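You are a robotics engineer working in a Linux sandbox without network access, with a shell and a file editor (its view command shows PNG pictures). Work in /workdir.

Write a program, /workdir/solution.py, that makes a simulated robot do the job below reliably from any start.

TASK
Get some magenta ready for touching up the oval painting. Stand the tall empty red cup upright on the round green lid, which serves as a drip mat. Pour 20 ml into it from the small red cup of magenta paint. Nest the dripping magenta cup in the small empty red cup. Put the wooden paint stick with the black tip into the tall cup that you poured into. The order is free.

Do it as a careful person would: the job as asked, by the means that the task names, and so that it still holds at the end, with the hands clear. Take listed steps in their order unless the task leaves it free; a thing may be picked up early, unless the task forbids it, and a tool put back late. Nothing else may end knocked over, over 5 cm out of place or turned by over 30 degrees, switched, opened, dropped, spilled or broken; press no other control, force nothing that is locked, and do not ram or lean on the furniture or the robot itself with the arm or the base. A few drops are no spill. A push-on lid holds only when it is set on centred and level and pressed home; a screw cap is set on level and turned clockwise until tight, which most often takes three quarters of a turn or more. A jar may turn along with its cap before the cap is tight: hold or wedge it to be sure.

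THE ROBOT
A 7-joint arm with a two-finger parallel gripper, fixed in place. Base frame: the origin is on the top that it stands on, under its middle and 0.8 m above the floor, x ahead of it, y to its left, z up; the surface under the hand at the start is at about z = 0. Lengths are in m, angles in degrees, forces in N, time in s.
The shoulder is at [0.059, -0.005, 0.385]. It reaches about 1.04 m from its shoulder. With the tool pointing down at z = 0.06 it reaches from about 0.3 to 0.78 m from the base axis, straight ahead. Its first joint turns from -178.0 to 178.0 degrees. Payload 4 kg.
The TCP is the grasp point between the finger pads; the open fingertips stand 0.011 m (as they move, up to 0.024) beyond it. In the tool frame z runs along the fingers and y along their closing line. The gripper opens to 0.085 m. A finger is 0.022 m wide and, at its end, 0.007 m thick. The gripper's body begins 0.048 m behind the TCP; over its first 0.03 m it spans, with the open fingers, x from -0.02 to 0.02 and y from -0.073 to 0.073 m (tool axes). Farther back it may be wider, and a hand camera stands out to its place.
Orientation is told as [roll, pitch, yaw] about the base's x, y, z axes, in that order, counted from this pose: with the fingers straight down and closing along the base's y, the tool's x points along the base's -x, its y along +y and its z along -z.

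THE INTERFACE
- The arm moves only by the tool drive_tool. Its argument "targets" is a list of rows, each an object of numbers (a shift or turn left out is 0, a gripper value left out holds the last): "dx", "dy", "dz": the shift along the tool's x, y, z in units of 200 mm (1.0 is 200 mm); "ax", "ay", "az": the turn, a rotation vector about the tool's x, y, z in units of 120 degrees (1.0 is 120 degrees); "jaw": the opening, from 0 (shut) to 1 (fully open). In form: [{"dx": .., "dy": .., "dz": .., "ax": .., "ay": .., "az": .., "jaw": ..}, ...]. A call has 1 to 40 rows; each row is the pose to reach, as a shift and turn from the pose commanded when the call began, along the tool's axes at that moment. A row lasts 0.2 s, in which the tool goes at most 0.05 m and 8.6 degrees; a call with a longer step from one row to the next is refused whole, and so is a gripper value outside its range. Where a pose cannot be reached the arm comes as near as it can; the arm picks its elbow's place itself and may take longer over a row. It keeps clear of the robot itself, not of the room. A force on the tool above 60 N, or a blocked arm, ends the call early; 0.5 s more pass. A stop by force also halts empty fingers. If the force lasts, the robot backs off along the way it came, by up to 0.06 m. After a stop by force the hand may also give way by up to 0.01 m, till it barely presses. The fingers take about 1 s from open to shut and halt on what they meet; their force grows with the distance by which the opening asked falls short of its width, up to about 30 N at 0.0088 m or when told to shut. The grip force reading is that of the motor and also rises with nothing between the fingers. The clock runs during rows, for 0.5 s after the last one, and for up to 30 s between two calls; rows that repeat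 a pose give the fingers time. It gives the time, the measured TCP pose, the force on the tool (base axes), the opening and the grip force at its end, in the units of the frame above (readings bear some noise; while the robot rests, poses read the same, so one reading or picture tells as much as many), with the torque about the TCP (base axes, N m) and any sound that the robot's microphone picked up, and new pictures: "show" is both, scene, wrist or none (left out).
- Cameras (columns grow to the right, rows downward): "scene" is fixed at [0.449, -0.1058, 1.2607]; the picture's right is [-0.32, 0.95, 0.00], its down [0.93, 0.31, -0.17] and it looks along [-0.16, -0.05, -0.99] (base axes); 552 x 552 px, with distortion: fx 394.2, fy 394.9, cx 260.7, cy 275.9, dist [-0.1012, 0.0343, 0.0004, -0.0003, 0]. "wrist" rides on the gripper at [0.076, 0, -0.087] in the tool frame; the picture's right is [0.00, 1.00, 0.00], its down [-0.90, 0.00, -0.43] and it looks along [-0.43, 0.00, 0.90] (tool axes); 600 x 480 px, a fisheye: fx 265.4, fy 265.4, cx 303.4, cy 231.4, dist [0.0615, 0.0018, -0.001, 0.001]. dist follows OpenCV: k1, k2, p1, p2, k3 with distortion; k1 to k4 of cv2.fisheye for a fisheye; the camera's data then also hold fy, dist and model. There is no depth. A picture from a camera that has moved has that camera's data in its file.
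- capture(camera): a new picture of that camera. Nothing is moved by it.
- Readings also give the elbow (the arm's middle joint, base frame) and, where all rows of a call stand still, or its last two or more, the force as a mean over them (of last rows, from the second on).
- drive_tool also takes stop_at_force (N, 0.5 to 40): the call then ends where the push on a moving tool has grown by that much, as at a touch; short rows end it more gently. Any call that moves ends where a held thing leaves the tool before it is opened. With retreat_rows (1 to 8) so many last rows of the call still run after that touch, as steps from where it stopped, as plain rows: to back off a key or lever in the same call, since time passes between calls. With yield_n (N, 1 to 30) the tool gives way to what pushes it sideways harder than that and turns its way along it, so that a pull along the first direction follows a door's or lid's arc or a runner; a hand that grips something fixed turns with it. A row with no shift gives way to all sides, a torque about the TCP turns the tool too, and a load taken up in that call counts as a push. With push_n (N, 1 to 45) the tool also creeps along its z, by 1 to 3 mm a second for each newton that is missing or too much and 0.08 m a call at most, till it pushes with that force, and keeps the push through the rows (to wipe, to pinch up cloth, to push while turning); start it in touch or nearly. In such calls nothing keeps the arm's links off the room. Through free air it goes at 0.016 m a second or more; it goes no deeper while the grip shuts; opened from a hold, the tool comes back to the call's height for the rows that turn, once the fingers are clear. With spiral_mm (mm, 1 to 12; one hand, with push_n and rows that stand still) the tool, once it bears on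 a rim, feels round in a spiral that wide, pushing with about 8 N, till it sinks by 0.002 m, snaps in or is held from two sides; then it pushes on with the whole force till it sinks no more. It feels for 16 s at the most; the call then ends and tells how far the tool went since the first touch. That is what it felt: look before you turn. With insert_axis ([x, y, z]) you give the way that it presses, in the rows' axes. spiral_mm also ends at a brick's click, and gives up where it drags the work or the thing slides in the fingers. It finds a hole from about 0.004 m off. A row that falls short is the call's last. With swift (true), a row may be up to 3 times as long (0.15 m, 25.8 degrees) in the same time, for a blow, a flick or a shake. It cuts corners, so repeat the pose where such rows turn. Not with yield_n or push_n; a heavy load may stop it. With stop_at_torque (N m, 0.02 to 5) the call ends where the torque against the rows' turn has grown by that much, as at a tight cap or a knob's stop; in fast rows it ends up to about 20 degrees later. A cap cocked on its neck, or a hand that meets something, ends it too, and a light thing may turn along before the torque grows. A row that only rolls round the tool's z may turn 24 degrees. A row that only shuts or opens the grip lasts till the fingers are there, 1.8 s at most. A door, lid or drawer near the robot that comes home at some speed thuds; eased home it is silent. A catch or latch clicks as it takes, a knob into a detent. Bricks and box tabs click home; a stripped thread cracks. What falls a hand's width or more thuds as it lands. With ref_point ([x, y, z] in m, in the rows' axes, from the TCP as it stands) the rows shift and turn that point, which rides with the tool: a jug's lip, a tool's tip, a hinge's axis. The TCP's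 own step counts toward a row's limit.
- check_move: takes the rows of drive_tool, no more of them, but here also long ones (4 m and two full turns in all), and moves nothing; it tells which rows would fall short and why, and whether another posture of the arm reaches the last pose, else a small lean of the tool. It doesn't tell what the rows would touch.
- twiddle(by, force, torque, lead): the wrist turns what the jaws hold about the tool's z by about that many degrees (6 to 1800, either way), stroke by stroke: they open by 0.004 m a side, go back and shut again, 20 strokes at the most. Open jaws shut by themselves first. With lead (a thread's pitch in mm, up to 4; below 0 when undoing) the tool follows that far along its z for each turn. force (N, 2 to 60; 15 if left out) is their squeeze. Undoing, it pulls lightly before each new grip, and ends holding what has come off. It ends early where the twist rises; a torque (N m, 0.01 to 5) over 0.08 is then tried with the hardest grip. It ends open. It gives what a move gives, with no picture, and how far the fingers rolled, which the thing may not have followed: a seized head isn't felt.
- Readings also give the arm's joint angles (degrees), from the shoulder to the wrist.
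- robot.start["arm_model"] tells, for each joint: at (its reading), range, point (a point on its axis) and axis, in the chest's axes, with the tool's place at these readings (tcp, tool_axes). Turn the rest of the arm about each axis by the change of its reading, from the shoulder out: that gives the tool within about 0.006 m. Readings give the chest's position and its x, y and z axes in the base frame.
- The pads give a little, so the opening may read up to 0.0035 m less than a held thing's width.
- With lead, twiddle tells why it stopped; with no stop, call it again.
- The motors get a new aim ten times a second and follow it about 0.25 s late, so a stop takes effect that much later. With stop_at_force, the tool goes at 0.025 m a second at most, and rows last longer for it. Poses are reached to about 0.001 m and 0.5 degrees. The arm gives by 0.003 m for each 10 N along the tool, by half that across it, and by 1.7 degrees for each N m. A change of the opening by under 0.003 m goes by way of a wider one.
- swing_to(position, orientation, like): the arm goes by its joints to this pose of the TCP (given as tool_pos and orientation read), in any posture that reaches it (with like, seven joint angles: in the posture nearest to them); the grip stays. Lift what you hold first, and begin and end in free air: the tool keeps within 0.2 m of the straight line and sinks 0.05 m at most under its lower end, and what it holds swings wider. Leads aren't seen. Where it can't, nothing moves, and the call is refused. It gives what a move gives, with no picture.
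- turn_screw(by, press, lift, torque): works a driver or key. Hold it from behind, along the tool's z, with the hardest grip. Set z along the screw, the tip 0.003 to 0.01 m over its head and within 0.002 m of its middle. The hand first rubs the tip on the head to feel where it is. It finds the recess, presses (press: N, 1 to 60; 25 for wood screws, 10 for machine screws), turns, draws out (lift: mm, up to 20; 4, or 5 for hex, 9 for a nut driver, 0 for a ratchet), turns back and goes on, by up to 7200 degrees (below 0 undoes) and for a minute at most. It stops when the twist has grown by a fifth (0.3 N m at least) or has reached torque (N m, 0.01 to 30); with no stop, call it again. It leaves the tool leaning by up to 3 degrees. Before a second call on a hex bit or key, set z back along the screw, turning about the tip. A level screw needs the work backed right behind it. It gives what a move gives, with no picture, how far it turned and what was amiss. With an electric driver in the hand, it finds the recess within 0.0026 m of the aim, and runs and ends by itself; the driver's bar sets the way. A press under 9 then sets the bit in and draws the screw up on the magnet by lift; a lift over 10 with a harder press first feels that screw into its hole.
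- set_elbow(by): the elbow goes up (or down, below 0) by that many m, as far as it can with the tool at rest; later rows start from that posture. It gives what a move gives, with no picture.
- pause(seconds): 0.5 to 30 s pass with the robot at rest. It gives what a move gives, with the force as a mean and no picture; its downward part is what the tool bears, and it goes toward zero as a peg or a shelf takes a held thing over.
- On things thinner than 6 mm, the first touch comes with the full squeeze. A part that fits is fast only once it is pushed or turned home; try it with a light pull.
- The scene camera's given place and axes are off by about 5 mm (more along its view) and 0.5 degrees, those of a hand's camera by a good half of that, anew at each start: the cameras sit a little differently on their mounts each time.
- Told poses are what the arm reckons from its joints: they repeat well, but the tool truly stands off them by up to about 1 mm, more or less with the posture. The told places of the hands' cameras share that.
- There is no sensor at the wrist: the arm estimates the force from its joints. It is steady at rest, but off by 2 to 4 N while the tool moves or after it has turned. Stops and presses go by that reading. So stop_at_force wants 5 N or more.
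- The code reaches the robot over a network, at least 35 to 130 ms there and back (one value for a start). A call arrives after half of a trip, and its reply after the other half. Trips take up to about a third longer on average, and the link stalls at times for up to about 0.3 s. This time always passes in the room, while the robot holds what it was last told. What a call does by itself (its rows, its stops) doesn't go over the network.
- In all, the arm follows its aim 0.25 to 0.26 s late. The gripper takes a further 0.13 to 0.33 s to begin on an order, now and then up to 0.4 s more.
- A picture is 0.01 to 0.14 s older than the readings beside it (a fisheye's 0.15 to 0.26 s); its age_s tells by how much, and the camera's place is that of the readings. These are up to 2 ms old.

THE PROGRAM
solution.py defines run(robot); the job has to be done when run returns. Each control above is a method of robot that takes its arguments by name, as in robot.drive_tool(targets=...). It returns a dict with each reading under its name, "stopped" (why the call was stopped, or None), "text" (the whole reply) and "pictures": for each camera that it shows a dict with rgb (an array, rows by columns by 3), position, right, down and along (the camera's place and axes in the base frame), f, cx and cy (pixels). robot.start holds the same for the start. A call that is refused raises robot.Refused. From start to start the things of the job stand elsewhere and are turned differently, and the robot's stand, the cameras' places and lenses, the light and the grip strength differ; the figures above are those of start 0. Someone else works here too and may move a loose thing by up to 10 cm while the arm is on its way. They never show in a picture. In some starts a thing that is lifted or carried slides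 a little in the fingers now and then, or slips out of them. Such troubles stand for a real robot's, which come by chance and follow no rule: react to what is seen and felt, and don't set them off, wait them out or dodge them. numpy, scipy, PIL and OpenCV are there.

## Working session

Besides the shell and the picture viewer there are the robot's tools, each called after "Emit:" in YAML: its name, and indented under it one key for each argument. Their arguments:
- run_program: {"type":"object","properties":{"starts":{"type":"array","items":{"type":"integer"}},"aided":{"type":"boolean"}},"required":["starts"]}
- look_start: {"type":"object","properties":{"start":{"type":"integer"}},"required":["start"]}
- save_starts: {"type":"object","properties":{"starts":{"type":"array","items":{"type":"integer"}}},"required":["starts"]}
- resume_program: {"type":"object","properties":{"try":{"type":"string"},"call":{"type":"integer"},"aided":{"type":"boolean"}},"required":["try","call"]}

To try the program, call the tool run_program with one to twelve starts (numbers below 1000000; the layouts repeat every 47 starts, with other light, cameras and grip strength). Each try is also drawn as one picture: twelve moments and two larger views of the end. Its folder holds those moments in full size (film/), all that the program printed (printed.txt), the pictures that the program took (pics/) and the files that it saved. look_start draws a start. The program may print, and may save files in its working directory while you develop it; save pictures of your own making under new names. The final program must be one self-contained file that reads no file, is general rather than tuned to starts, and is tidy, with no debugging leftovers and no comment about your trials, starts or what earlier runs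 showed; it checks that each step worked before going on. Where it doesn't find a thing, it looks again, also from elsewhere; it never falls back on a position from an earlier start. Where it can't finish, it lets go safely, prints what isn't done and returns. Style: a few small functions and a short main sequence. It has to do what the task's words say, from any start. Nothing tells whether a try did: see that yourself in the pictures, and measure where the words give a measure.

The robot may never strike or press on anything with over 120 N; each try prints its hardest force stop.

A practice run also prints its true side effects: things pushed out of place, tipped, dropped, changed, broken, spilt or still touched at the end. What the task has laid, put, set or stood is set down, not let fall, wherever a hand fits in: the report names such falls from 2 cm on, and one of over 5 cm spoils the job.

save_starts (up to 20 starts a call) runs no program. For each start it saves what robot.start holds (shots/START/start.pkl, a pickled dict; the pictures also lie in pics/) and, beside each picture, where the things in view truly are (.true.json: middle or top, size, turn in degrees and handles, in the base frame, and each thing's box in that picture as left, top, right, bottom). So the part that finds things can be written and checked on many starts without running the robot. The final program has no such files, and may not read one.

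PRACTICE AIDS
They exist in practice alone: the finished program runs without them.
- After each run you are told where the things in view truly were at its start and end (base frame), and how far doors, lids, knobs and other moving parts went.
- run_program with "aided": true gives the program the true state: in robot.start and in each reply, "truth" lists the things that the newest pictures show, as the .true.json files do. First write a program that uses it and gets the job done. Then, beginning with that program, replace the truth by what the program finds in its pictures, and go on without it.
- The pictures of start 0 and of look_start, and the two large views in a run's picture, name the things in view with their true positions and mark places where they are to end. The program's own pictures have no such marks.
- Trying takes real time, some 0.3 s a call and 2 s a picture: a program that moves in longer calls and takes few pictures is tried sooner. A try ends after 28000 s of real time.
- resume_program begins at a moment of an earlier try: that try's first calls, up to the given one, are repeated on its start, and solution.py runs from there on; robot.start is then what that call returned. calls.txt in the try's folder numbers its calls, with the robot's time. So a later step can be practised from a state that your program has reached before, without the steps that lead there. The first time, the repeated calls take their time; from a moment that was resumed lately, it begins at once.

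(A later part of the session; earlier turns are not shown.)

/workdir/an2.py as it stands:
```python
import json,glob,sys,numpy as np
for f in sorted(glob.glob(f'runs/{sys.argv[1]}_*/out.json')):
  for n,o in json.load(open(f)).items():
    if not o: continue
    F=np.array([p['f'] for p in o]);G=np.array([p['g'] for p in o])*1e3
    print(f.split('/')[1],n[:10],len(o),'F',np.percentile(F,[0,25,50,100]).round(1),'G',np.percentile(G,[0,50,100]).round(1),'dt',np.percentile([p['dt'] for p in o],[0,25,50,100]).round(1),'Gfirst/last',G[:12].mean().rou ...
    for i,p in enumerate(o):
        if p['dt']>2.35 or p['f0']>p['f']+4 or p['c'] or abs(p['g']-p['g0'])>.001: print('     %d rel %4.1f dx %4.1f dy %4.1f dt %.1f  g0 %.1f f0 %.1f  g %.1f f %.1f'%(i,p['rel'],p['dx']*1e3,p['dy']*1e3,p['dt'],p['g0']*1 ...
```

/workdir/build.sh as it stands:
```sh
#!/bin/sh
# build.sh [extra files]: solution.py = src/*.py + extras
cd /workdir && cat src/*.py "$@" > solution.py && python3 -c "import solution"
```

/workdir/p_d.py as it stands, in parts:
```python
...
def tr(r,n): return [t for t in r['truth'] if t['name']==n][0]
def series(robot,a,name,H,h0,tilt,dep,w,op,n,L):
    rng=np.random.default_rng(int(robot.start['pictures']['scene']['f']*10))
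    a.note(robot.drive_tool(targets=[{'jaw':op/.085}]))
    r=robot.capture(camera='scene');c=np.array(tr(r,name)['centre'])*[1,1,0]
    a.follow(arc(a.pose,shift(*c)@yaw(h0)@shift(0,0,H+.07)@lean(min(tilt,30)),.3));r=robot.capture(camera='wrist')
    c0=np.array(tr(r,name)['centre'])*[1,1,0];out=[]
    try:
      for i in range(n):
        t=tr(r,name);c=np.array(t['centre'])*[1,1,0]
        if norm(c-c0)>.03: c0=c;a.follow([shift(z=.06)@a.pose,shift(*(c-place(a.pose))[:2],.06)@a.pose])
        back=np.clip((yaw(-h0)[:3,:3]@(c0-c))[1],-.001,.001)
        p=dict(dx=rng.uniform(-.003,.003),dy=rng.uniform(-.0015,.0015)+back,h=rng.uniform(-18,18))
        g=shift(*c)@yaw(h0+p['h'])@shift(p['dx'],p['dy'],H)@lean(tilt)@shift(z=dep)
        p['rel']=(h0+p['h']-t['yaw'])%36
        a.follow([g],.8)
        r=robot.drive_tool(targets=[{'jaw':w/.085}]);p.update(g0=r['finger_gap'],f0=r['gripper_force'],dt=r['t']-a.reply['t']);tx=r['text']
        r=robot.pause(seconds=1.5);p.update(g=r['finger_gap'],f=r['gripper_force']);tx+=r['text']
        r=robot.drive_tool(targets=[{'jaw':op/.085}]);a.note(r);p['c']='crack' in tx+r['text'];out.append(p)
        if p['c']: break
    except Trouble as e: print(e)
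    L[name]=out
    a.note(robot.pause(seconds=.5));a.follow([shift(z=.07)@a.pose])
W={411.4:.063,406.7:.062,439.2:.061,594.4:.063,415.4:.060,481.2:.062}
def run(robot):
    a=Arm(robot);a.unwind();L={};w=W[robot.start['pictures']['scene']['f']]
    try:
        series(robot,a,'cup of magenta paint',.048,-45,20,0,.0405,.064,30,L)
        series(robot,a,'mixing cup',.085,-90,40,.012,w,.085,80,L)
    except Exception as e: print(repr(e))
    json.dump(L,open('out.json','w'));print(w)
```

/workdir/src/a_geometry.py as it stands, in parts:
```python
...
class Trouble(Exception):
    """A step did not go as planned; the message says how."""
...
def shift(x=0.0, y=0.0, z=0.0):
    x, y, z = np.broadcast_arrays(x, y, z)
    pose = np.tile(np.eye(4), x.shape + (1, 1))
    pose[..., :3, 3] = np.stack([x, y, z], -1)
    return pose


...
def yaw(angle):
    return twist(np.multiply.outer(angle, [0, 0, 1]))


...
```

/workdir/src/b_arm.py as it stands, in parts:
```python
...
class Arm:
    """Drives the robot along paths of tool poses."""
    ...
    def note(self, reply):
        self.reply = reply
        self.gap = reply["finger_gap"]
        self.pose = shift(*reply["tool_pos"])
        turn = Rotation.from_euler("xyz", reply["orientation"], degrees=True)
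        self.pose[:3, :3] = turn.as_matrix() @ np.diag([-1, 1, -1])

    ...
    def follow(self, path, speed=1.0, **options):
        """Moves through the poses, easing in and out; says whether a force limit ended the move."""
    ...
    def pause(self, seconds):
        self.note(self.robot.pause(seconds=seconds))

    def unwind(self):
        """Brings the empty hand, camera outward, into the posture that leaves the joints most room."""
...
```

Emit:
run_program:
  starts: [32,244,385,9,103,197]
  aided: true

```text
start 32: the program ran to its end; ended at 248 s after 145 calls; force stops 0; side effects: cup mix broken; picture: runs/030_start32/film.png
truly, at the start (base frame, m): mixing cup middle [0.146, -0.536, 0.043], turned -161.0 degrees; tub lid middle [0.762, 0.012, 0.005], turned -2.0 degrees; cup of magenta paint middle [0.419, -0.329, 0.024], turned 118.0 degrees; spare paint cup middle [0.264, -0.096, 0.024], turned -2.0 degrees; paint stick middle [0.492, 0.106, 0.001], turned 116.0 degrees; cup of black paint middle [0.305, -0.185, 0.043], turned 180.0 degrees; oval painting middle [0.682, -0.273, 0.063], turned 165.0 degrees; cup of purple paint middle [0.32, -0.295, 0.024], turned 111.0 degrees
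truly, at the end (base frame, m): mixing cup middle [0.146, -0.539, 0.043], turned -161.0 degrees; tub lid middle [0.762, 0.012, 0.005], turned -2.0 degrees; cup of magenta paint middle [0.422, -0.332, 0.024], turned 120.0 degrees; spare paint cup middle [0.264, -0.096, 0.024], turned -2.0 degrees; paint stick middle [0.492, 0.106, 0.001], turned 116.0 degrees; kitchen roll middle [0.15, -0.685, 0.115], turned 180.0 degrees; medium pump middle [-0.01, -0.6, 0.196], slid to -0.0 (shut 0.0, open 0.013); medium jug middle [-0.01, -0.62, 0.082], turned 180.0 degrees; sponge middle [0.31, -0.524, 0.016]; stick pot middle [0.31, -0.65, 0.049], turned 180.0 degrees; cup of yellow paint middle [0.325, -0.385, 0.024], turned 110.0 degrees; small spray bottle middle [-0.05, -0.33, 0.112], turned -90.0 degrees; small spray bottle trigger middle [-0.05, -0.299, 0.18], turned to -0.0 degrees (shut 0.0, open 20.0); cup of purple paint middle [0.32, -0.295, 0.024], turned 111.0 degrees; kitchen scale middle [0.13, -0.24, 0.009], turned 180.0 degrees; stir stick middle [0.453, -0.68, 0.001], turned 180.0 degrees
truly, parts that move: medium pump slides from 0 (shut) to 13 (open) mm: -0 at the start, -0 to -0 on the way, -0 at the end; small spray bottle trigger turns from 0 (shut) to 20 (open) degrees: -0 at the start, -0 to -0 on the way, -0 at the end
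0.063

start 244: the program ran to its end; ended at 739 s after 454 calls; force stops 0; side effects: none; picture: runs/030_start244/film.png
truly, at the start (base frame, m): mixing cup middle [0.12, -0.488, 0.043], turned -16.0 degrees; tub lid middle [0.734, 0.009, 0.005], turned -146.0 degrees; cup of magenta paint middle [0.446, -0.406, 0.024], turned -32.0 degrees; spare paint cup middle [0.444, -0.225, 0.024], turned 49.0 degrees; paint stick middle [0.563, -0.004, 0.001], turned 142.0 degrees; cup of yellow paint middle [0.325, -0.385, 0.024], turned 110.0 degrees; small spray bottle trigger middle [-0.05, -0.299, 0.18], turned to -0.0 degrees (shut 0.0, open 20.0); cup of purple paint middle [0.32, -0.295, 0.024], turned 111.0 degrees; medium pump middle [-0.01, -0.6, 0.196], slid to -0.0 (shut 0.0, open 0.013); cup of black paint middle [0.305, -0.185, 0.043], turned -180.0 degrees; sponge middle [0.311, -0.524, 0.016]; kitchen roll middle [0.15, -0.685, 0.115], turned -180.0 degrees; kitchen scale middle [0.13, -0.24, 0.009], turned 180.0 degrees; small spray bottle middle [-0.05, -0.33, 0.112], turned -90.0 degrees
truly, at the end (base frame, m): mixing cup middle [0.12, -0.526, 0.043], turned -4.0 degrees; tub lid middle [0.734, 0.009, 0.005], turned -146.0 degrees; cup of magenta paint middle [0.446, -0.407, 0.024], turned -39.0 degrees; spare paint cup middle [0.444, -0.225, 0.024], turned 49.0 degrees; paint stick middle [0.563, -0.004, 0.001], turned 142.0 degrees; medium pump middle [-0.01, -0.6, 0.196], slid to -0.0 (shut 0.0, open 0.013); kitchen roll middle [0.15, -0.685, 0.115], turned -180.0 degrees; medium jug middle [-0.01, -0.62, 0.082], turned -180.0 degrees; sponge middle [0.311, -0.524, 0.016]; stick pot middle [0.31, -0.65, 0.049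], turned 180.0 degrees; small spray bottle middle [-0.05, -0.33, 0.112], turned -90.0 degrees; cup of yellow paint middle [0.325, -0.385, 0.024], turned 110.0 degrees; kitchen scale middle [0.13, -0.24, 0.009], turned 180.0 degrees; cup of purple paint middle [0.32, -0.295, 0.024], turned 111.0 degrees; stir stick middle [0.453, -0.68, 0.001], turned 180.0 degrees; dial middle [-0.04, -0.18, 0.048], turned to 0.0 degrees (shut 0.0, open 355.0)
truly, parts that move: small spray bottle trigger turns from 0 (shut) to 20 (open) degrees: -0 at the start, -0 to -0 on the way, -0 at the end; medium pump slides from 0 (shut) to 13 (open) mm: -0 at the start, -0 to -0 on the way, -0 at the end; kitchen scale tare button slides from 0 (shut) to 2 (open) mm: -0 at the start, -0 to -0 on the way, -0 at the end; dial turns from 0 (shut) to 355 (open) degrees: 0 at the start, 0 to 0 on the way, 0 at the end
0.062

start 385: the program ran to its end; ended at 346 s after 202 calls; force stops 0; side effects: cup mix broken; picture: runs/030_start385/film.png
truly, at the start (base frame, m): mixing cup middle [0.12, -0.488, 0.043], turned -16.0 degrees; tub lid middle [0.734, 0.009, 0.005], turned -146.0 degrees; cup of magenta paint middle [0.446, -0.406, 0.024], turned -32.0 degrees; spare paint cup middle [0.444, -0.225, 0.024], turned 49.0 degrees; paint stick middle [0.563, -0.004, 0.001], turned 142.0 degrees; cup of yellow paint middle [0.325, -0.385, 0.024], turned 110.0 degrees; cup of purple paint middle [0.32, -0.295, 0.024], turned 111.0 degrees; cup of black paint middle [0.305, -0.185, 0.043], turned -180.0 degrees; yoghurt pot middle [0.583, -0.472, 0.03], turned -37.0 degrees; sponge middle [0.311, -0.524, 0.016]; oval painting middle [0.682, -0.272, 0.063],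 turned 165.0 degrees; stick pot middle [0.31, -0.65, 0.049], turned 180.0 degrees
truly, at the end (base frame, m): mixing cup middle [0.08, -0.526, 0.043], turned -19.0 degrees; tub lid middle [0.734, 0.009, 0.005], turned -146.0 degrees; cup of magenta paint middle [0.45, -0.413, 0.024], turned -34.0 degrees; spare paint cup middle [0.444, -0.225, 0.024], turned 49.0 degrees; paint stick middle [0.563, -0.004, 0.001], turned 142.0 degrees; medium pump middle [-0.01, -0.6, 0.196], slid to -0.0 (shut 0.0, open 0.013); medium jug middle [-0.01, -0.62, 0.082], turned -180.0 degrees; kitchen roll middle [0.15, -0.685, 0.115], turned -180.0 degrees; small spray bottle middle [-0.05, -0.33, 0.112], turned -90.0 degrees; sponge middle [0.311, -0.524, 0.016]; stick pot middle [0.31, -0.65, 0.049], turned 180.0 degrees; cup of yellow paint middle [0.325, -0.385, 0.024], turned 110.0 degrees; kitchen scale middle [0.13, -0.24, 0.009], turned 180.0 degrees; cup of purple paint middle [0.32, -0.295, 0.024], turned 111.0 degrees; dial middle [-0.04, -0.18, 0.048], turned to 0.0 degrees (shut 0.0, open 355.0); kitchen timer middle [-0.04, -0.18, 0.017], turned -170.0 degrees
truly, parts that move: medium pump slides from 0 (shut) to 13 (open) mm: -0 at the start, -0 to -0 on the way, -0 at the end; small spray bottle trigger turns from 0 (shut) to 20 (open) degrees: -0 at the start, -0 to -0 on the way, -0 at the end; dial turns from 0 (shut) to 355 (open) degrees: 0 at the start, 0 to 0 on the way, 0 at the end
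0.061

start 9: the program ran to its end; ended at 262 s after 153 calls; force stops 0; side effects: cup mix broken; picture: runs/030_start9/film.png
truly, at the start (base frame, m): mixing cup middle [0.12, -0.488, 0.043], turned -16.0 degrees; tub lid middle [0.734, 0.009, 0.005], turned -146.0 degrees; cup of magenta paint middle [0.446, -0.406, 0.024], turned -32.0 degrees; spare paint cup middle [0.444, -0.225, 0.024], turned 49.0 degrees; paint stick middle [0.563, -0.004, 0.001], turned 142.0 degrees; oval painting middle [0.682, -0.273, 0.063], turned 165.0 degrees; cup of black paint middle [0.305, -0.185, 0.043], turned 180.0 degrees; cup of purple paint middle [0.32, -0.295, 0.024], turned 111.0 degrees; cup of yellow paint middle [0.325, -0.385, 0.024], turned 110.0 degrees; yoghurt pot middle [0.583, -0.473, 0.03], turned -37.0 degrees
truly, at the end (base frame, m): mixing cup middle [0.121, -0.492, 0.043], turned -17.0 degrees; tub lid middle [0.734, 0.009, 0.005], turned -146.0 degrees; cup of magenta paint middle [0.45, -0.411, 0.024], turned -33.0 degrees; spare paint cup middle [0.444, -0.225, 0.024], turned 49.0 degrees; paint stick middle [0.563, -0.004, 0.001], turned 142.0 degrees; medium pump middle [-0.01, -0.6, 0.196], slid to -0.0 (shut 0.0, open 0.013); kitchen roll middle [0.15, -0.685, 0.115], turned 180.0 degrees; medium jug middle [-0.01, -0.62, 0.082], turned 180.0 degrees; sponge middle [0.31, -0.524, 0.016]; small spray bottle middle [-0.05, -0.33, 0.112], turned -90.0 degrees; cup of yellow paint middle [0.325, -0.385, 0.024], turned 110.0 degrees; stick pot middle [0.31, -0.65, 0.049], turned 180.0 degrees; kitchen scale middle [0.13, -0.24, 0.009], turned 180.0 degrees; cup of purple paint middle [0.32, -0.295, 0.024], turned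 111.0 degrees; kitchen scale tare button middle [0.075, -0.154, 0.019], slid to -0.0 (shut 0.0, open 0.002); dial middle [-0.04, -0.18, 0.048], turned to 0.0 degrees (shut 0.0, open 355.0)
truly, parts that move: medium pump slides from 0 (shut) to 13 (open) mm: -0 at the start, -0 to -0 on the way, -0 at the end; small spray bottle trigger turns from 0 (shut) to 20 (open) degrees: -0 at the start, -0 to -0 on the way, -0 at the end; dial turns from 0 (shut) to 355 (open) degrees: 0 at the start, 0 to 0 on the way, 0 at the end; kitchen scale tare button slides from 0 (shut) to 2 (open) mm: -0 at the start, -0 to -0 on the way, -0 at the end
0.063

start 103: the program ran to its end; ended at 777 s after 454 calls; force stops 0; side effects: none; picture: runs/030_start103/film.png
truly, at the start (base frame, m): mixing cup middle [0.12, -0.488, 0.043], turned -16.0 degrees; tub lid middle [0.734, 0.009, 0.005], turned -146.0 degrees; cup of magenta paint middle [0.446, -0.406, 0.024], turned -32.0 degrees; spare paint cup middle [0.444, -0.225, 0.024], turned 49.0 degrees; paint stick middle [0.563, -0.004, 0.001], turned 142.0 degrees; medium pump middle [-0.01, -0.6, 0.196], slid to -0.0 (shut 0.0, open 0.013); small spray bottle middle [-0.05, -0.33, 0.112], turned -90.0 degrees; kitchen roll middle [0.15, -0.685, 0.115], turned 180.0 degrees; medium jug middle [-0.01, -0.62, 0.082], turned 180.0 degrees; kitchen scale middle [0.13, -0.24, 0.009], turned 180.0 degrees; sponge middle [0.31, -0.524, 0.016]; cup of yellow paint middle [0.325, -0.385, 0.024], turned 110.0 degrees
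truly, at the end (base frame, m): mixing cup middle [0.117, -0.526, 0.043], turned -3.0 degrees; tub lid middle [0.734, 0.009, 0.005], turned -146.0 degrees; cup of magenta paint middle [0.449, -0.41, 0.024], turned -39.0 degrees; spare paint cup middle [0.444, -0.225, 0.024], turned 49.0 degrees; paint stick middle [0.563, -0.004, 0.001], turned 142.0 degrees; medium pump middle [-0.01, -0.6, 0.196], slid to -0.0 (shut 0.0, open 0.013); kitchen roll middle [0.15, -0.685, 0.115], turned 180.0 degrees; medium jug middle [-0.01, -0.62, 0.082], turned 180.0 degrees; sponge middle [0.31, -0.524, 0.016]; stick pot middle [0.31, -0.65, 0.049], turned 180.0 degrees; small spray bottle middle [-0.05, -0.33, 0.112], turned -90.0 degrees; cup of yellow paint middle [0.325, -0.385, 0.024], turned 110.0 degrees; kitchen scale middle [0.13, -0.24, 0.009], turned 180.0 degrees; cup of purple paint middle [0.32, -0.295, 0.024], turned 111.0 degrees; stir stick middle [0.453, -0.68, 0.001], turned 180.0 degrees; dial middle [-0.04, -0.18, 0.048], turned to 0.0 degrees (shut 0.0, open 355.0)
truly, parts that move: medium pump slides from 0 (shut) to 13 (open) mm: -0 at the start, -0 to -0 on the way, -0 at the end; kitchen scale tare button slides from 0 (shut) to 2 (open) mm: -0 at the start, -0 to -0 on the way, -0 at the end; dial turns from 0 (shut) to 355 (open) degrees: 0 at the start, 0 to 0 on the way, 0 at the end
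0.06

start 197: the program ran to its end; ended at 781 s after 454 calls; force stops 0; side effects: none; picture: runs/030_start197/film.png
truly, at the start (base frame, m): mixing cup middle [0.12, -0.488, 0.043], turned -16.0 degrees; tub lid middle [0.734, 0.009, 0.005], turned -146.0 degrees; cup of magenta paint middle [0.446, -0.406, 0.024], turned -32.0 degrees; spare paint cup middle [0.444, -0.225, 0.024], turned 49.0 degrees; paint stick middle [0.563, -0.004, 0.001], turned 142.0 degrees; yoghurt pot middle [0.672, -0.208, 0.03], turned 80.0 degrees; oval painting middle [0.682, -0.273, 0.063], turned 165.0 degrees; cup of black paint middle [0.305, -0.185, 0.043], turned 180.0 degrees
truly, at the end (base frame, m): mixing cup middle [0.116, -0.537, 0.043], turned -11.0 degrees; tub lid middle [0.734, 0.009, 0.005], turned -146.0 degrees; cup of magenta paint middle [0.449, -0.411, 0.024], turned -30.0 degrees; spare paint cup middle [0.444, -0.225, 0.024], turned 49.0 degrees; paint stick middle [0.563, -0.004, 0.001], turned 142.0 degrees; medium pump middle [-0.01, -0.6, 0.196], slid to -0.0 (shut 0.0, open 0.013); kitchen roll middle [0.15, -0.685, 0.115], turned 180.0 degrees; medium jug middle [-0.01, -0.62, 0.082], turned 180.0 degrees; sponge middle [0.31, -0.524, 0.016]; stick pot middle [0.31, -0.65, 0.049], turned 180.0 degrees; small spray bottle middle [-0.05, -0.33, 0.112], turned -90.0 degrees; cup of yellow paint middle [0.325, -0.385, 0.024], turned 110.0 degrees; kitchen scale middle [0.13, -0.24, 0.009], turned 180.0 degrees; cup of purple paint middle [0.32, -0.295, 0.024], turned 111.0 degrees; stir stick middle [0.453, -0.68, 0.001], turned 180.0 degrees; kitchen scale tare button middle [0.075, -0.154, 0.019], slid to -0.0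 (shut 0.0, open 0.002)
truly, parts that move: medium pump slides from 0 (shut) to 13 (open) mm: -0 at the start, -0 to -0 on the way, -0 at the end; dial turns from 0 (shut) to 355 (open) degrees: 0 at the start, 0 to 0 on the way, 0 at the end; kitchen scale tare button slides from 0 (shut) to 2 (open) mm: -0 at the start, -0 to -0 on the way, -0 at the end
0.062
```

```bash
cd /workdir; python3 an2.py 030 | head -70
```

```text
030_start103 cup of mag 30 F [ 9.8 11.  11.6 16. ] G [43.5 44.6 45.1] dt [1.9 1.9 2.  2.2] Gfirst/last 44.7 44.6 Flast 12.9
030_start103 mixing cup 80 F [2.7 4.3 6.4 8.5] G [61.4 62.7 63.4] dt [1.2 1.4 1.5 2.4] Gfirst/last 62.5 62.6 Flast 6.0
     6 rel 11.7 dx  0.5 dy -0.5 dt 2.4  g0 63.4 f0 7.8  g 63.4 f 7.1 
     17 rel 25.3 dx  0.1 dy -0.6 dt 2.4  g0 62.4 f0 6.6  g 62.7 f 6.6 
     24 rel 16.0 dx -1.0 dy  0.7 dt 2.4  g0 63.4 f0 7.5  g 63.4 f 7.7 
     76 rel 17.3 dx -1.6 dy  0.6 dt 2.4  g0 62.7 f0 7.5  g 62.7 f 7.8 
030_start197 cup of mag 30 F [ 6.4  8.3  9.8 11.5] G [44.  45.4 46. ] dt [1.2 1.7 1.9 2.1] Gfirst/last 45.2 45.2 Flast 9.5
030_start197 mixing cup 80 F [2.2 4.2 5.2 7.5] G [63.6 64.8 66. ] dt [1.2 1.4 1.9 2.3] Gfirst/last 65.1 64.9 Flast 5.1
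030_start244 cup of mag 30 F [ 9.5 12.3 13.6 17.4] G [43.5 44.6 45.2] dt [1.3 1.5 1.9 2.3] Gfirst/last 44.6 44.6 Flast 13.2
030_start244 mixing cup 80 F [2.5 4.4 5.4 7.4] G [63.2 64.4 64.7] dt [1.1 1.4 1.4 1.7] Gfirst/last 64.3 64.1 Flast 4.9
030_start32 cup of mag 30 F [13.1 14.1 17.  22. ] G [43.2 44.4 44.9] dt [1.4 1.8 1.9 2.2] Gfirst/last 44.2 44.3 Flast 17.3
030_start32 mixing cup 3 F [0.1 2.4 4.7 7.5] G [63.1 64.8 65.3] dt [1.4 1.4 1.4 2. ] Gfirst/last 64.4 64.4 Flast 4.1
     2 rel 29.0 dx -1.8 dy  0.3 dt 1.4  g0 63.6 f0 12.8  g 63.1 f 0.1 CRACK
030_start385 cup of mag 30 F [11.2 12.8 14.4 17.9] G [43.6 44.5 45.2] dt [1.2 1.8 1.9 2.5] Gfirst/last 44.4 44.5 Flast 15.0
     18 rel  7.2 dx  2.1 dy  0.2 dt 2.5  g0 44.5 f0 14.6  g 44.5 f 14.1 
030_start385 mixing cup 17 F [0.  3.5 5.1 8.1] G [61.2 63.2 64. ] dt [1.2 1.4 1.6 2.7] Gfirst/last 62.9 63.0 Flast 4.8
     10 rel  2.7 dx -0.7 dy  2.0 dt 2.5  g0 62.0 f0 1.7  g 62.0 f 1.9 
     16 rel 32.9 dx -0.5 dy  0.6 dt 2.7  g0 69.9 f0 1.7  g 62.4 f 2.0 CRACK
030_start9 cup of mag 30 F [11.1 13.3 16.4 19.4] G [43.2 44.8 45.2] dt [1.5 1.8 2.  2.5] Gfirst/last 44.5 44.6 Flast 16.4
     2 rel 16.7 dx -1.6 dy  0.6 dt 2.4  g0 45.2 f0 17.0  g 45.2 f 17.0 
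     7 rel 29.8 dx  2.3 dy  2.3 dt 2.5  g0 44.4 f0 13.3  g 44.4 f 13.2 
     29 rel 19.4 dx -1.0 dy  1.5 dt 2.4  g0 45.2 f0 16.3  g 45.2 f 17.2 
030_start9 mixing cup 5 F [0.1 1.3 3.  4. ] G [63.6 64.4 64.4] dt [1.2 1.4 1.4 2.7] Gfirst/last 64.1 64.1 Flast 2.4
     0 rel 22.1 dx  0.3 dy -1.4 dt 2.7  g0 65.2 f0 5.2  g 64.4 f 4.0 
     4 rel 13.1 dx -2.2 dy  0.0 dt 1.7  g0 62.8 f0 20.9  g 63.6 f 0.1 CRACK
```

```bash
cd /workdir
ls runs | head -40 | tr '\n' ' '; for r in runs/00[2-9]* runs/01[0-2]*; do echo "== $r"; head -c 900 $r/printed.txt | cut -c1-150 | head -9; done
```

```text
002_start1 005_start0 006_start0 007_start0 008_start26 009_start26 010_start25 010_start32 010_start9 012_start103 012_start150 012_start197 012_start244 012_start291 012_start56 013_start73 014_start73 015_start103 015_start150 016_start197 016_start73 017_start73 018_start0 018_start10 018_start26 018_start35 018_start38 018_start8 019_start15 019_start3 019_start45 019_start9 020_start15 021_start197 021_start244 021_start291 021_start338 021_start385 021_start56 022_start244 == runs/002_start1
== runs/005_start0
[{'name': 'mixing cup', 'centre': [0.023, -0.502, 0.043], 'size': [0.072, 0.068, 0.085], 'yaw': -131.0, 'tilt': 0, 'foot_top_z': [0.0, 0.085]}, {'name
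== runs/006_start0
8.2 [0.4999, -0.1007, 0.4003] [-0.1, 29.7, 170.0] [41.4, 1.2, 58.2, 115.0, -7.6, 35.0, 11.6] None
Traceback (most recent call last):
  File "solution.py", line 45, in run
    sw([0.55,-0.12,0.85],R,[-10,-20,0,90,0,20,90]); a.snap('scene')
    ~~^^^^^^^^^^^^^^^^^^^^^^^^^^^^^^^^^^^^^^^^^^^^
== runs/007_start0
7.6 [0.5748, -0.0899, 0.424] [-0.2, 30.0, 170.0] [-11.4, 9.9, -1.3, 100.0, -0.1, 40.0, 0.2] None
[-4.0, -11.9, 9.2, 91.1, -13.8, 12.2, 15.6]
[18.2, -13.8, 24.5, 91.3, 20.7, 12.7, 75.6]
== runs/008_start26
 10.6 [0.3603, -0.4345, 0.3814] [-0.1, 35.2, 149.7] gap 0.0851 0.0 F [-2.0, -3.8, -0.3] None [-79.7, 15.1, -15.6, 105.6, -28.9, 33.7, 55.9] []
 12.8 [0.3692, -0.4394, 0.1461] [0.2, 34.8, 150.3] gap 0.0851 0.1 F [-3.0, -3.7, -0.7] None [-92.5, 50.0, -38.5, 118.0, -33.5, -10.7, 77.2] []
 14.5 [0.4105, -0.463, 0.0797] [-0.1, 35.1, 150.1] gap 0.0851 0.0 F [-3.4, -4.4, 0.7] None [-86.9, 61.5, -36.8, 109.9, -30.2, -15.2, 76.4] []
grip 17.0 [0.4108, -0.4634, 0.0836] [0.1, 34.9, 150.1] gap 0.0528 22.0 F [-4.4, -2.9, 4.3] None [-86.4, 60.7, -36.3, 109.9, -30.8, -14.7, 76.2] ['hear
 18.5 [0.4092, -0.4628, 0.1363] [-0.1, 35.0, 150.0] gap 0.0448 25.3 F [-2.3, -4.2, -1.0] None [-84.8, 51.7, -33.4, 110.8, -33.9, -7.6, 74.0] []
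{'name': 'mixing cup', 'centre': [0.411, -0.464, 0.094], 'size': [0.072, 0.068, 0.085], 'yaw': 25.0, 'tilt': 0, 'foot_top_z': [0.051, 0.137]}
 20.6 [0.2701, -0.3693, 0
== runs/009_start26
mixing 0.07 (0.0709, 0.7, False) 0.0709 0.9 [0.012, 0.098] 1 [0.072, 0.068, 0.085] False None
mixing 0.068 (0.0684, 1.3, False) 0.0684 0.4 [0.012, 0.098] 0 [0.072, 0.068, 0.085] False None
mixing 0.066 (0.0669, 0.1, True) 0.0673 0.6 [0.011, 0.097] 0 [0.072, 0.068, 0.085] False None
mixing 0.064 (0.0652, 2.3, False) 0.0652 2.4 [0.011, 0.096] 0 [0.072, 0.068, 0.085] False None
mixing 0.062 (0.064, 5.4, False) 0.0636 5.2 [0.009, 0.095] 1 [0.072, 0.068, 0.085] False None
mixing 0.06 (0.0629, 7.9, False) 0.0629 7.7 [0.01, 0.097] 1 [0.072, 0.068, 0.085] False None
mixing 0.057 (0.0604, 12.1, False) 0.0604 9.2 [0.009, 0.095] 0 [0.072, 0.068, 0.085] False None
mixing 0.054 (0.0572, 10.9, False) 0.0572 10.2 [0.009, 0.095] 0 [0.072, 0.068, 0.085] False None
mixing 0.05 (0.0528, 11.7, False) 0.0536 10.0 [0.008, 0.094] 0 [0.072, 0.068, 0.085] False None
== runs/010_start25
0 0.07 {'name': 'mixing cup', 'centre': [0.101, -0.398, 0.043], 'size': [0.072, 0.068, 0.085], 'yaw': 3.0, 'tilt': 0, 'foot_top_z': [0.0, 0.085]}
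0.072 (0.0724, 0.1, False) [0.1, 0.1, 0.0, 0.1] 0.0724 [0.0, 0.085] 0 False None
0.071 (0.0711, 0.0, False) [0.0, 0.0, 0.0, 0.0] 0.0711 [0.002, 0.088] 0 False None
0.07 (0.0707, 0.8, False) [0.6, 1.1, 0.6, 1.4] 0.0707 [0.011, 0.097] 0 False None
0.069 (0.07, 1.1, False) [1.1, 1.3, 1.3, 1.1] 0.07 [0.011, 0.097] 0 False None
0.068 (0.0693, 1.7, False) [2.2, 1.5, 1.4, 1.6] 0.0693 [0.012, 0.098] 0 False None
0.067 (0.0689, 2.4, False) [3.0, 2.8, 2.9, 3.0] 0.0683 [0.012, 0.097] 0 False None
0.066 (0.0679, 3.6, False) [3.2, 2.9, 3.5, 3.3] 0.0679 [0.012, 0.097] 0 False None
0.065 (0.0675, 4.6, False) [4.8, 5.4, 5.5, 4.4] 0.0672 [0.01, 0.096] 1 False None
== runs/010_start32
60 0.045 {'name': 'mixing cup', 'centre': [0.146, -0.536, 0.043], 'size': [0.072, 0.068, 0.085], 'yaw': -161.0, 'tilt': 0, 'foot_top_z': [0.0, 0.085]}
0.068 (0.0684, 0.1, False) [0.1, 0.0, 0.1, 0.0] 0.0684 [0.0, 0.085] 0 False None
0.0665 (0.0665, 0.1, False) [0.1, 0.1, 0.2, 0.0] 0.0665 [0.0, 0.085] 0 False None
0.065 (0.0653, 0.1, False) [0.0, 0.0, 0.1, 0.1] 0.0653 [0.0, 0.086] 1 False None
0.0635 (0.0631, 0.1, False) [0.0, 0.1, 0.0, 0.0] 0.0631 [0.008, 0.094] 1 False None
0.062 (0.0624, 0.8, False) [1.0, 1.0, 0.2, 0.5] 0.0624 [0.011, 0.097] 1 False None
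0.0605 (0.0612, 1.5, False) [2.1, 1.7, 1.8, 2.9] 0.0612 [0.012, 0.097] 0 False None
0.059 (0.0604, 2.8, False) [3.6, 3.4, 3.5, 3.7] 0.06 [0.01, 0.096] 0 False None
0.0575 (0.0571, 7.3, False) [7.1, 7.4, 6.8, 7.3] 0.0571 [0.009, 0.096] 1 False None
== runs/010_start9
0 0.09 {'name': 'mixing cup', 'centre': [0.12, -0.488, 0.043], 'size': [0.072, 0.068, 0.085], 'yaw': -16.0, 'tilt': 0, 'foot_top_z': [0.0, 0.085]}
0.072 (0.0724, 0.2, False) [0.2, 0.0, 0.1, 0.0] 0.0724 [0.0, 0.085] 0 False None
0.071 (0.0712, 0.1, False) [0.0, 0.1, 0.1, 0.1] 0.0712 [0.0, 0.085] 0 False None
0.07 (0.0704, 0.1, False) [0.0, 0.0, 0.0, 0.1] 0.0704 [0.0, 0.085] 0 False None
0.069 (0.0692, 0.0, False) [0.0, 0.0, 0.1, 0.0] 0.0692 [0.0, 0.085] 0 False None
0.068 (0.0684, 0.4, False) [0.3, 0.5, 0.0, 0.1] 0.0684 [0.005, 0.09] 0 False None
0.067 (0.0676, 1.3, False) [0.4, 0.7, 0.6, 0.7] 0.0676 [0.013, 0.099] 0 False None
0.066 (0.0664, 0.1, False) [0.0, 0.0, 0.1, 0.1] 0.0664 [0.0, 0.085] 0 False None
0.065 (0.0652, 0.0, False) [0.1, 0.1, 0.0, 0.1] 0.0652 [0.0, 0.085] 0 False None
== runs/012_start103
0 0.022 0.085
0.068 68.5 1.3/0.7N z11 t0 | 69.1 2.5/2.3N z10 t0 | 68.8 1.7/1.8N z10 t0 | 68.8 0.9/0.7N z11 t0
0.067 67.5 0.7/0.9N z12 t0 | 67.5 0.7/0.8N z13 t0 | 68.5 2.3/2.2N z11 t0 | 68.5 2.7/2.0N z12 t0
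0.066 67.8 5.0/3.7N z9 t0 | 67.8 4.5/4.1N z10 t1 | 66.9 1.4/2.2N z0 t0 | 67.2 2.6/2.2N z11 t0
0.065 66.6 3.2/3.3N z10 t0 | 66.6 3.6/3.1N z11 t0 | 66.9 5.1/4.2N z11 t0 | 66.6 2.6/2.4N z11 t0
0.064 65.3 2.8/2.5N z11 t0 | 65.3 3.3/2.7N z10 t0 | 66.6 6.4/5.3N z10 t0 | 65.9 4.3/3.8N z10 t0
0.063 64.3 3.2/2.3N z10 t0 | 64.6 3.3/4.4N z10 t0 | 65.6 6.9/6.5N z8 t0 | 64.6 4.6/4.0N z11 t0
== runs/012_start150
30 0.016 0.085
0.068 68.6 0.8/1.3N z12 t0 | 69.0 2.5/2.0N z10 t0 | 69.0 1.9/1.4N z11 t1 | 68.3 1.6/1.1N z10 t0
0.067 67.9 1.9/1.5N z11 t1 | 67.5 0.2/0.5N z11 t0 | 68.6 3.4/2.9N z10 t0 | 68.6 2.9/3.0N z11 t1
0.066 68.3 4.1/4.0N z11 t1 | 68.3 4.2/3.4N z9 t0 | 66.7 1.2/0.8N z11 t0 | 67.9 3.4/2.5N z11 t0
0.065 67.1 4.0/3.5N z11 t0 | 67.1 3.8/3.7N z10 t0 | 67.5 4.9/4.8N z10 t0 | 67.1 3.8/4.0N z10 t0
0.064 65.9 3.4/2.9N z11 t1 | 65.5 3.7/3.1N z11 t0 | 67.1 6.4/6.2N z10 t0 | 66.3 4.6/4.9N z10 t0
0.063 64.7 4.2/4.3N z10 t0 | 65.1 4.0/3.9N z10 t1 | 66.3 6.6/6.4N z10 t1 | 65.1 4.3/5.0N z6 t15
== runs/012_start197
50 0.014 0.085
0.068 68.8 0.7/0.7N z12 t0 | 69.6 2.3/2.0N z12 t0 | 69.2 1.6/1.1N z12 t1 | 68.8 2.0/1.4N z11 t0
0.067 67.6 0.8/0.4N z11 t1 | 68.4 1.9/1.0N z11 t0 | 68.4 2.1/2.3N z11 t0 | 68.4 2.2/1.9N z10 t1
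0.066 68.4 3.9/3.6N z10 t1 | 68.4 4.0/3.6N z10 t1 | 68.0 2.1/2.2N z10 t0 | 67.2 2.2/1.1N z12 t0
0.065 68.0 4.9/5.4N z11 t0 | 66.8 2.4/1.9N z11 t0 | 67.6 4.8/4.0N z10 t0 | 66.4 3.1/2.0N z12 t0
0.064 66.4 4.4/3.5N z11 t1 | 66.0 4.1/3.5N z10 t1 | 67.2 6.7/6.2N z9 t1 | 66.0 3.6/2.6N z10 t0
0.063 66.0 5.5/4.9N z10 t0 | 65.6 5.5/5.0N z10 t1 | 66.8 6.9/6.3N z9 t0 | 64.8 3.9/3.8N z12 t0
== runs/012_start244
58 0.004 0.05
0.0625 63.2 3.9/2.6N z3 t0 | 63.2 0.2/0.1N z14 t1 | 63.2 0.7/0.5N z12 t1 | 63.2 2.8/2.5N z3 t0
0.0615 63.2 3.7/3.3N z7 t1 | 62.9 3.6/3.2N z13 t1 | 62.1 0.2/0.1N z0 t1 CRACK | 62.1 0.2/0.5N z0 t0
0.0605 61.2 0.1/0.3N z3 t0 | 61.2 0.0/0.2N z4 t1 | 61.2 0.5/0.2N z12 t0 | 61.2 0.1/0.5N z1 t0
0.0595 60.0 0.1/0.0N z0 t0 | 60.0 0.1/0.4N z7 t1 | 60.0 0.0/0.0N z0 t0 | 60.0 0.1/0.5N z5 t0
0.0585 59.2 0.1/0.3N z11 t1 | 58.3 1.2/0.5N z11 t1 | 58.3 0.1/0.3N z5 t1 | 58.3 0.1/0.1N z9 t1
0.0575 58.0 1.8/1.3N z12 t0 | 58.0 1.5/1.4N z11 t0 | 58.0 2.1/1.6N z2 t0 | 57.7 0.8/0.6N z10 t1
== runs/012_start291
0 0.005 0.085
0.068 68.7 1.2/1.2N z13 t0 | 69.6 2.7/2.6N z11 t0 | 69.2 2.8/2.2N z10 t0 | 68.5 0.8/0.9N z11 t0
0.067 68.0 2.1/1.5N z11 t0 | 67.6 1.4/1.4N z12 t1 | 68.7 3.0/3.3N z11 t1 | 68.7 3.0/3.1N z10 t1
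0.066 68.5 4.1/3.7N z10 t0 | 68.5 4.0/3.7N z10 t1 | 66.8 1.3/1.2N z12 t0 | 68.0 4.0/3.6N z11 t0
0.065 67.2 4.6/4.3N z11 t0 | 66.8 3.6/4.0N z10 t0 | 68.0 5.9/5.6N z9 t0 | 66.8 4.2/3.7N z11 t0
0.064 65.7 3.6/3.3N z11 t0 | 65.9 3.2/3.7N z9 t1 | 67.2 6.4/5.9N z9 t0 | 65.9 4.7/3.7N z9 t0
0.063 65.2 4.1/4.3N z10 t1 | 64.8 4.0/4.1N z11 t1 | 65.9 6.5/5.9N z9 t1 | 65.2 4.0/4.1N z10 t1
== runs/012_start56
0 0.015 0.085
0.068 68.7 1.2/0.8N z11 t0 | 69.2 2.9/2.3N z11 t1 | 68.7 2.4/2.8N z11 t0 | 68.7 1.4/0.6N z11 t0
0.067 68.0 1.4/1.2N z11 t0 | 67.6 0.7/1.0N z12 t0 | 68.5 3.4/2.8N z10 t0 | 68.5 3.5/3.0N z11 t0
0.066 67.6 5.6/5.6N z10 t0 | 67.6 5.1/4.7N z10 t0 | 66.8 1.7/1.6N z11 t1 | 67.6 3.0/3.0N z11 t0
0.065 66.8 5.4/5.1N z9 t0 | 66.8 4.7/3.6N z9 t0 | 67.2 6.6/5.5N z9 t1 | 66.8 4.5/3.5N z10 t0
0.064 65.2 3.5/3.4N z9 t0 | 65.2 3.0/3.2N z12 t0 | 66.4 6.8/6.1N z10 t0 | 65.7 4.2/4.2N z11 t1
0.063 64.4 3.5/4.2N z9 t1 | 64.4 3.7/4.1N z10 t0 | 65.2 6.5/6.5N z9 t1 | 64.4 3.7/3.6N z9 t1head: cannot open 'runs/002_start1/printed.txt' for reading: No such file or directory
```

```bash
cd /workdir; python3 - <<'E'
s=open('p_d.py').read()
s=s[:s.index('W={')]
s=s.replace("def series(robot,a,name,H,h0,tilt,dep,w,op,n,L):","def series(robot,a,name,H,h0,tilt,dep,w,op,n,L,rel=None):")
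s=s.replace("        g=shift(*c)","        if rel is not None: p['h']=(rel+rng.uniform(-6,6)+t['yaw']-h0+18)%36-18\n        g=shift(*c)")
s=s.replace("L[name]=out","L['%s/%d/%.0f/%s'%(name[:3],tilt,w*1e4,rel)]=out")
s=s.replace("back=np.clip(","along=np.clip((yaw(-h0)[:3,:3]@(c0-c))[0],-.002,.002)\n        back=np.clip(")
s=s.replace("    a.note(robot.pause(seconds=.5));a.follow([shift(z=.07)@a.pose])\n","    a.note(robot.pause(seconds=.5));a.follow([shift(z=.07)@a.pose])\n    if out and out[-1]['c']: raise Trouble('crack')\n")
s+='''def run(robot):
    a=Arm(robot);a.unwind();L={}
    try:
        series(robot,a,'mixing cup',.085,-90,40,.012,.060,.085,50,L,18)
        series(robot,a,'mixing cup',.085,-90,0,.012,.0655,.085,40,L)
    except Exception as e: print(repr(e))
    json.dump(L,open('out.json','w'))
'''
open('p_d.py','w').write(s)
s=open('an2.py').read().replace("n[:10]","n")
open('an2.py','w').write(s)
E
./build.sh p_d.py
```

```text
(no output)
```

Emit:
run_program:
  starts: [32,385,9,244]
  aided: true

```text
start 32: the program ran to its end; ended at 24 s after 11 calls; force stops 0; side effects: cup mix broken; picture: runs/031_start32/film.png
truly, at the start (base frame, m): mixing cup middle [0.146, -0.536, 0.043], turned -161.0 degrees; tub lid middle [0.762, 0.012, 0.005], turned -2.0 degrees; cup of magenta paint middle [0.419, -0.329, 0.024], turned 118.0 degrees; spare paint cup middle [0.264, -0.096, 0.024], turned -2.0 degrees; paint stick middle [0.492, 0.106, 0.001], turned 116.0 degrees; cup of black paint middle [0.305, -0.185, 0.043], turned 180.0 degrees; oval painting middle [0.682, -0.273, 0.063], turned 165.0 degrees; cup of purple paint middle [0.32, -0.295, 0.024], turned 111.0 degrees
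truly, at the end (base frame, m): mixing cup middle [0.144, -0.538, 0.043], turned -161.0 degrees; tub lid middle [0.762, 0.012, 0.005], turned -2.0 degrees; cup of magenta paint middle [0.419, -0.329, 0.024], turned 118.0 degrees; spare paint cup middle [0.264, -0.096, 0.024], turned -2.0 degrees; paint stick middle [0.492, 0.106, 0.001], turned 116.0 degrees; kitchen roll middle [0.15, -0.685, 0.115], turned 180.0 degrees; medium pump middle [-0.01, -0.6, 0.196], slid to -0.0 (shut 0.0, open 0.013); medium jug middle [-0.01, -0.62, 0.082], turned 180.0 degrees; sponge middle [0.31, -0.524, 0.016]; stick pot middle [0.31, -0.65, 0.049], turned 180.0 degrees; cup of yellow paint middle [0.325, -0.385, 0.024], turned 110.0 degrees; small spray bottle middle [-0.05, -0.33, 0.112], turned -90.0 degrees; small spray bottle trigger middle [-0.05, -0.299, 0.18], turned to -0.0 degrees (shut 0.0, open 20.0); cup of purple paint middle [0.32, -0.295, 0.024], turned 111.0 degrees; kitchen scale middle [0.13, -0.24, 0.009], turned 180.0 degrees; stir stick middle [0.453, -0.68, 0.001], turned 180.0 degrees
truly, parts that move: medium pump slides from 0 (shut) to 13 (open) mm: -0 at the start, -0 to -0 on the way, -0 at the end; small spray bottle trigger turns from 0 (shut) to 20 (open) degrees: -0 at the start, -0 to -0 on the way, -0 at the end
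Trouble('crack')

start 385: the program ran to its end; ended at 22 s after 11 calls; force stops 0; side effects: cup mix broken; picture: runs/031_start385/film.png
truly, at the start (base frame, m): mixing cup middle [0.12, -0.488, 0.043], turned -16.0 degrees; tub lid middle [0.734, 0.009, 0.005], turned -146.0 degrees; cup of magenta paint middle [0.446, -0.406, 0.024], turned -32.0 degrees; spare paint cup middle [0.444, -0.225, 0.024], turned 49.0 degrees; paint stick middle [0.563, -0.004, 0.001], turned 142.0 degrees; cup of yellow paint middle [0.325, -0.385, 0.024], turned 110.0 degrees; cup of purple paint middle [0.32, -0.295, 0.024], turned 111.0 degrees; cup of black paint middle [0.305, -0.185, 0.043], turned -180.0 degrees; yoghurt pot middle [0.583, -0.472, 0.03], turned -37.0 degrees; sponge middle [0.311, -0.524, 0.016]; oval painting middle [0.682, -0.272, 0.063], turned 165.0 degrees; stick pot middle [0.31, -0.65, 0.049], turned 180.0 degrees
truly, at the end (base frame, m): mixing cup middle [0.121, -0.49, 0.043], turned -15.0 degrees; tub lid middle [0.734, 0.009, 0.005], turned -146.0 degrees; cup of magenta paint middle [0.446, -0.406, 0.024], turned -32.0 degrees; spare paint cup middle [0.444, -0.225, 0.024], turned 49.0 degrees; paint stick middle [0.563, -0.004, 0.001], turned 142.0 degrees; medium pump middle [-0.01, -0.6, 0.196], slid to -0.0 (shut 0.0, open 0.013); kitchen roll middle [0.15, -0.685, 0.115], turned -180.0 degrees; medium jug middle [-0.01, -0.62, 0.082], turned -180.0 degrees; sponge middle [0.311, -0.524, 0.016]; small spray bottle middle [-0.05, -0.33, 0.112], turned -90.0 degrees; cup of yellow paint middle [0.325, -0.385, 0.024], turned 110.0 degrees; stick pot middle [0.31, -0.65, 0.049], turned 180.0 degrees; kitchen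 scale middle [0.13, -0.24, 0.009], turned 180.0 degrees; cup of purple paint middle [0.32, -0.295, 0.024], turned 111.0 degrees; kitchen scale tare button middle [0.075, -0.154, 0.019], slid to -0.0 (shut 0.0, open 0.002); dial middle [-0.04, -0.18, 0.048], turned to 0.0 degrees (shut 0.0, open 355.0)
truly, parts that move: medium pump slides from 0 (shut) to 13 (open) mm: -0 at the start, -0 to -0 on the way, -0 at the end; small spray bottle trigger turns from 0 (shut) to 20 (open) degrees: -0 at the start, -0 to -0 on the way, -0 at the end; dial turns from 0 (shut) to 355 (open) degrees: 0 at the start, 0 to 0 on the way, 0 at the end; kitchen scale tare button slides from 0 (shut) to 2 (open) mm: -0 at the start, -0 to -0 on the way, -0 at the end
Trouble('crack')

start 9: the program ran to its end; ended at 23 s after 11 calls; force stops 0; side effects: cup mix broken; picture: runs/031_start9/film.png
truly, at the start (base frame, m): mixing cup middle [0.12, -0.488, 0.043], turned -16.0 degrees; tub lid middle [0.734, 0.009, 0.005], turned -146.0 degrees; cup of magenta paint middle [0.446, -0.406, 0.024], turned -32.0 degrees; spare paint cup middle [0.444, -0.225, 0.024], turned 49.0 degrees; paint stick middle [0.563, -0.004, 0.001], turned 142.0 degrees; oval painting middle [0.682, -0.273, 0.063], turned 165.0 degrees; cup of black paint middle [0.305, -0.185, 0.043], turned 180.0 degrees; cup of purple paint middle [0.32, -0.295, 0.024], turned 111.0 degrees; cup of yellow paint middle [0.325, -0.385, 0.024], turned 110.0 degrees; yoghurt pot middle [0.583, -0.473, 0.03], turned -37.0 degrees
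truly, at the end (base frame, m): mixing cup middle [0.119, -0.49, 0.043], turned -16.0 degrees; tub lid middle [0.734, 0.009, 0.005], turned -146.0 degrees; cup of magenta paint middle [0.446, -0.406, 0.024], turned -32.0 degrees; spare paint cup middle [0.444, -0.225, 0.024], turned 49.0 degrees; paint stick middle [0.563, -0.004, 0.001], turned 142.0 degrees; medium pump middle [-0.01, -0.6, 0.196], slid to -0.0 (shut 0.0, open 0.013); kitchen roll middle [0.15, -0.685, 0.115], turned 180.0 degrees; medium jug middle [-0.01, -0.62, 0.082], turned 180.0 degrees; sponge middle [0.31, -0.524, 0.016]; small spray bottle middle [-0.05, -0.33, 0.112], turned -90.0 degrees; cup of yellow paint middle [0.325, -0.385, 0.024], turned 110.0 degrees; stick pot middle [0.31, -0.65, 0.049], turned 180.0 degrees; kitchen scale middle [0.13, -0.24, 0.009], turned 180.0 degrees; cup of purple paint middle [0.32, -0.295, 0.024], turned 111.0 degrees; kitchen scale tare button middle [0.075, -0.154, 0.019], slid to -0.0 (shut 0.0, open 0.002); dial middle [-0.04, -0.18, 0.048], turned to 0.0 degrees (shut 0.0, open 355.0)
truly, parts that move: medium pump slides from 0 (shut) to 13 (open) mm: -0 at the start, -0 to -0 on the way, -0 at the end; small spray bottle trigger turns from 0 (shut) to 20 (open) degrees: -0 at the start, -0 to -0 on the way, -0 at the end; kitchen scale tare button slides from 0 (shut) to 2 (open) mm: -0 at the start, -0 to -0 on the way, -0 at the end; dial turns from 0 (shut) to 355 (open) degrees: 0 at the start, 0 to 0 on the way, 0 at the end
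Trouble('crack')

start 244: the program ran to its end; ended at 28 s after 15 calls; force stops 0; side effects: cup mix broken; picture: runs/031_start244/film.png
truly, at the start (base frame, m): mixing cup middle [0.12, -0.488, 0.043], turned -16.0 degrees; tub lid middle [0.734, 0.009, 0.005], turned -146.0 degrees; cup of magenta paint middle [0.446, -0.406, 0.024], turned -32.0 degrees; spare paint cup middle [0.444, -0.225, 0.024], turned 49.0 degrees; paint stick middle [0.563, -0.004, 0.001], turned 142.0 degrees; cup of yellow paint middle [0.325, -0.385, 0.024], turned 110.0 degrees; small spray bottle trigger middle [-0.05, -0.299, 0.18], turned to -0.0 degrees (shut 0.0, open 20.0); cup of purple paint middle [0.32, -0.295, 0.024], turned 111.0 degrees; medium pump middle [-0.01, -0.6, 0.196], slid to -0.0 (shut 0.0, open 0.013); cup of black paint middle [0.305, -0.185, 0.043], turned -180.0 degrees; sponge middle [0.311, -0.524, 0.016]; kitchen roll middle [0.15, -0.685, 0.115], turned -180.0 degrees; kitchen scale middle [0.13, -0.24, 0.009], turned 180.0 degrees; small spray bottle middle [-0.05, -0.33, 0.112], turned -90.0 degrees
truly, at the end (base frame, m): mixing cup middle [0.121, -0.49, 0.043], turned -15.0 degrees; tub lid middle [0.734, 0.009, 0.005], turned -146.0 degrees; cup of magenta paint middle [0.446, -0.406, 0.024], turned -32.0 degrees; spare paint cup middle [0.444, -0.225, 0.024], turned 49.0 degrees; paint stick middle [0.563, -0.004, 0.001], turned 142.0 degrees; medium pump middle [-0.01, -0.6, 0.196], slid to -0.0 (shut 0.0, open 0.013); kitchen roll middle [0.15, -0.685, 0.115], turned -180.0 degrees; medium jug middle [-0.01, -0.62, 0.082], turned -180.0 degrees; sponge middle [0.311, -0.524, 0.016]; small spray bottle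 middle [-0.05, -0.33, 0.112], turned -90.0 degrees; cup of yellow paint middle [0.325, -0.385, 0.024], turned 110.0 degrees; stick pot middle [0.31, -0.65, 0.049], turned 180.0 degrees; kitchen scale middle [0.13, -0.24, 0.009], turned 180.0 degrees; cup of purple paint middle [0.32, -0.295, 0.024], turned 111.0 degrees; kitchen scale tare button middle [0.075, -0.154, 0.019], slid to -0.0 (shut 0.0, open 0.002); dial middle [-0.04, -0.18, 0.048], turned to 0.0 degrees (shut 0.0, open 355.0)
truly, parts that move: small spray bottle trigger turns from 0 (shut) to 20 (open) degrees: -0 at the start, -0 to -0 on the way, -0 at the end; medium pump slides from 0 (shut) to 13 (open) mm: -0 at the start, -0 to -0 on the way, -0 at the end; dial turns from 0 (shut) to 355 (open) degrees: 0 at the start, 0 to 0 on the way, 0 at the end; kitchen scale tare button slides from 0 (shut) to 2 (open) mm: -0 at the start, -0 to -0 on the way, -0 at the end
Trouble('crack')
```

```bash
cd /workdir; python3 an2.py 031 | head -50
```

```text
031_start244 mix/40/600/18 2 F [7.8 7.9 8.  8.1] G [62.9 63.  63.2] dt [1.6 1.7 1.8 2. ] Gfirst/last 63.0 63.0 Flast 8.0
     1 rel 14.4 dx -2.7 dy  0.6 dt 2.0  g0 62.9 f0 8.9  g 62.9 f 7.8 CRACK
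031_start32 mix/40/600/18 1 F [2.9 2.9 2.9 2.9] G [61.6 61.6 61.6] dt [1.8 1.8 1.8 1.8] Gfirst/last 61.6 61.6 Flast 2.9
     0 rel 21.9 dx  2.5 dy -1.3 dt 1.8  g0 61.2 f0 11.5  g 61.6 f 2.9 CRACK
031_start385 mix/40/600/18 1 F [6.7 6.7 6.7 6.7] G [62.4 62.4 62.4] dt [1.9 1.9 1.9 1.9] Gfirst/last 62.4 62.4 Flast 6.7
     0 rel 13.2 dx  0.1 dy  0.9 dt 1.9  g0 62.0 f0 9.1  g 62.4 f 6.7 CRACK
031_start9 mix/40/600/18 1 F [3.8 3.8 3.8 3.8] G [62. 62. 62.] dt [1.9 1.9 1.9 1.9] Gfirst/last 62.0 62.0 Flast 3.8
     0 rel 14.5 dx  0.3 dy -1.4 dt 1.9  g0 62.0 f0 6.2  g 62.0 f 3.8 CRACK
```

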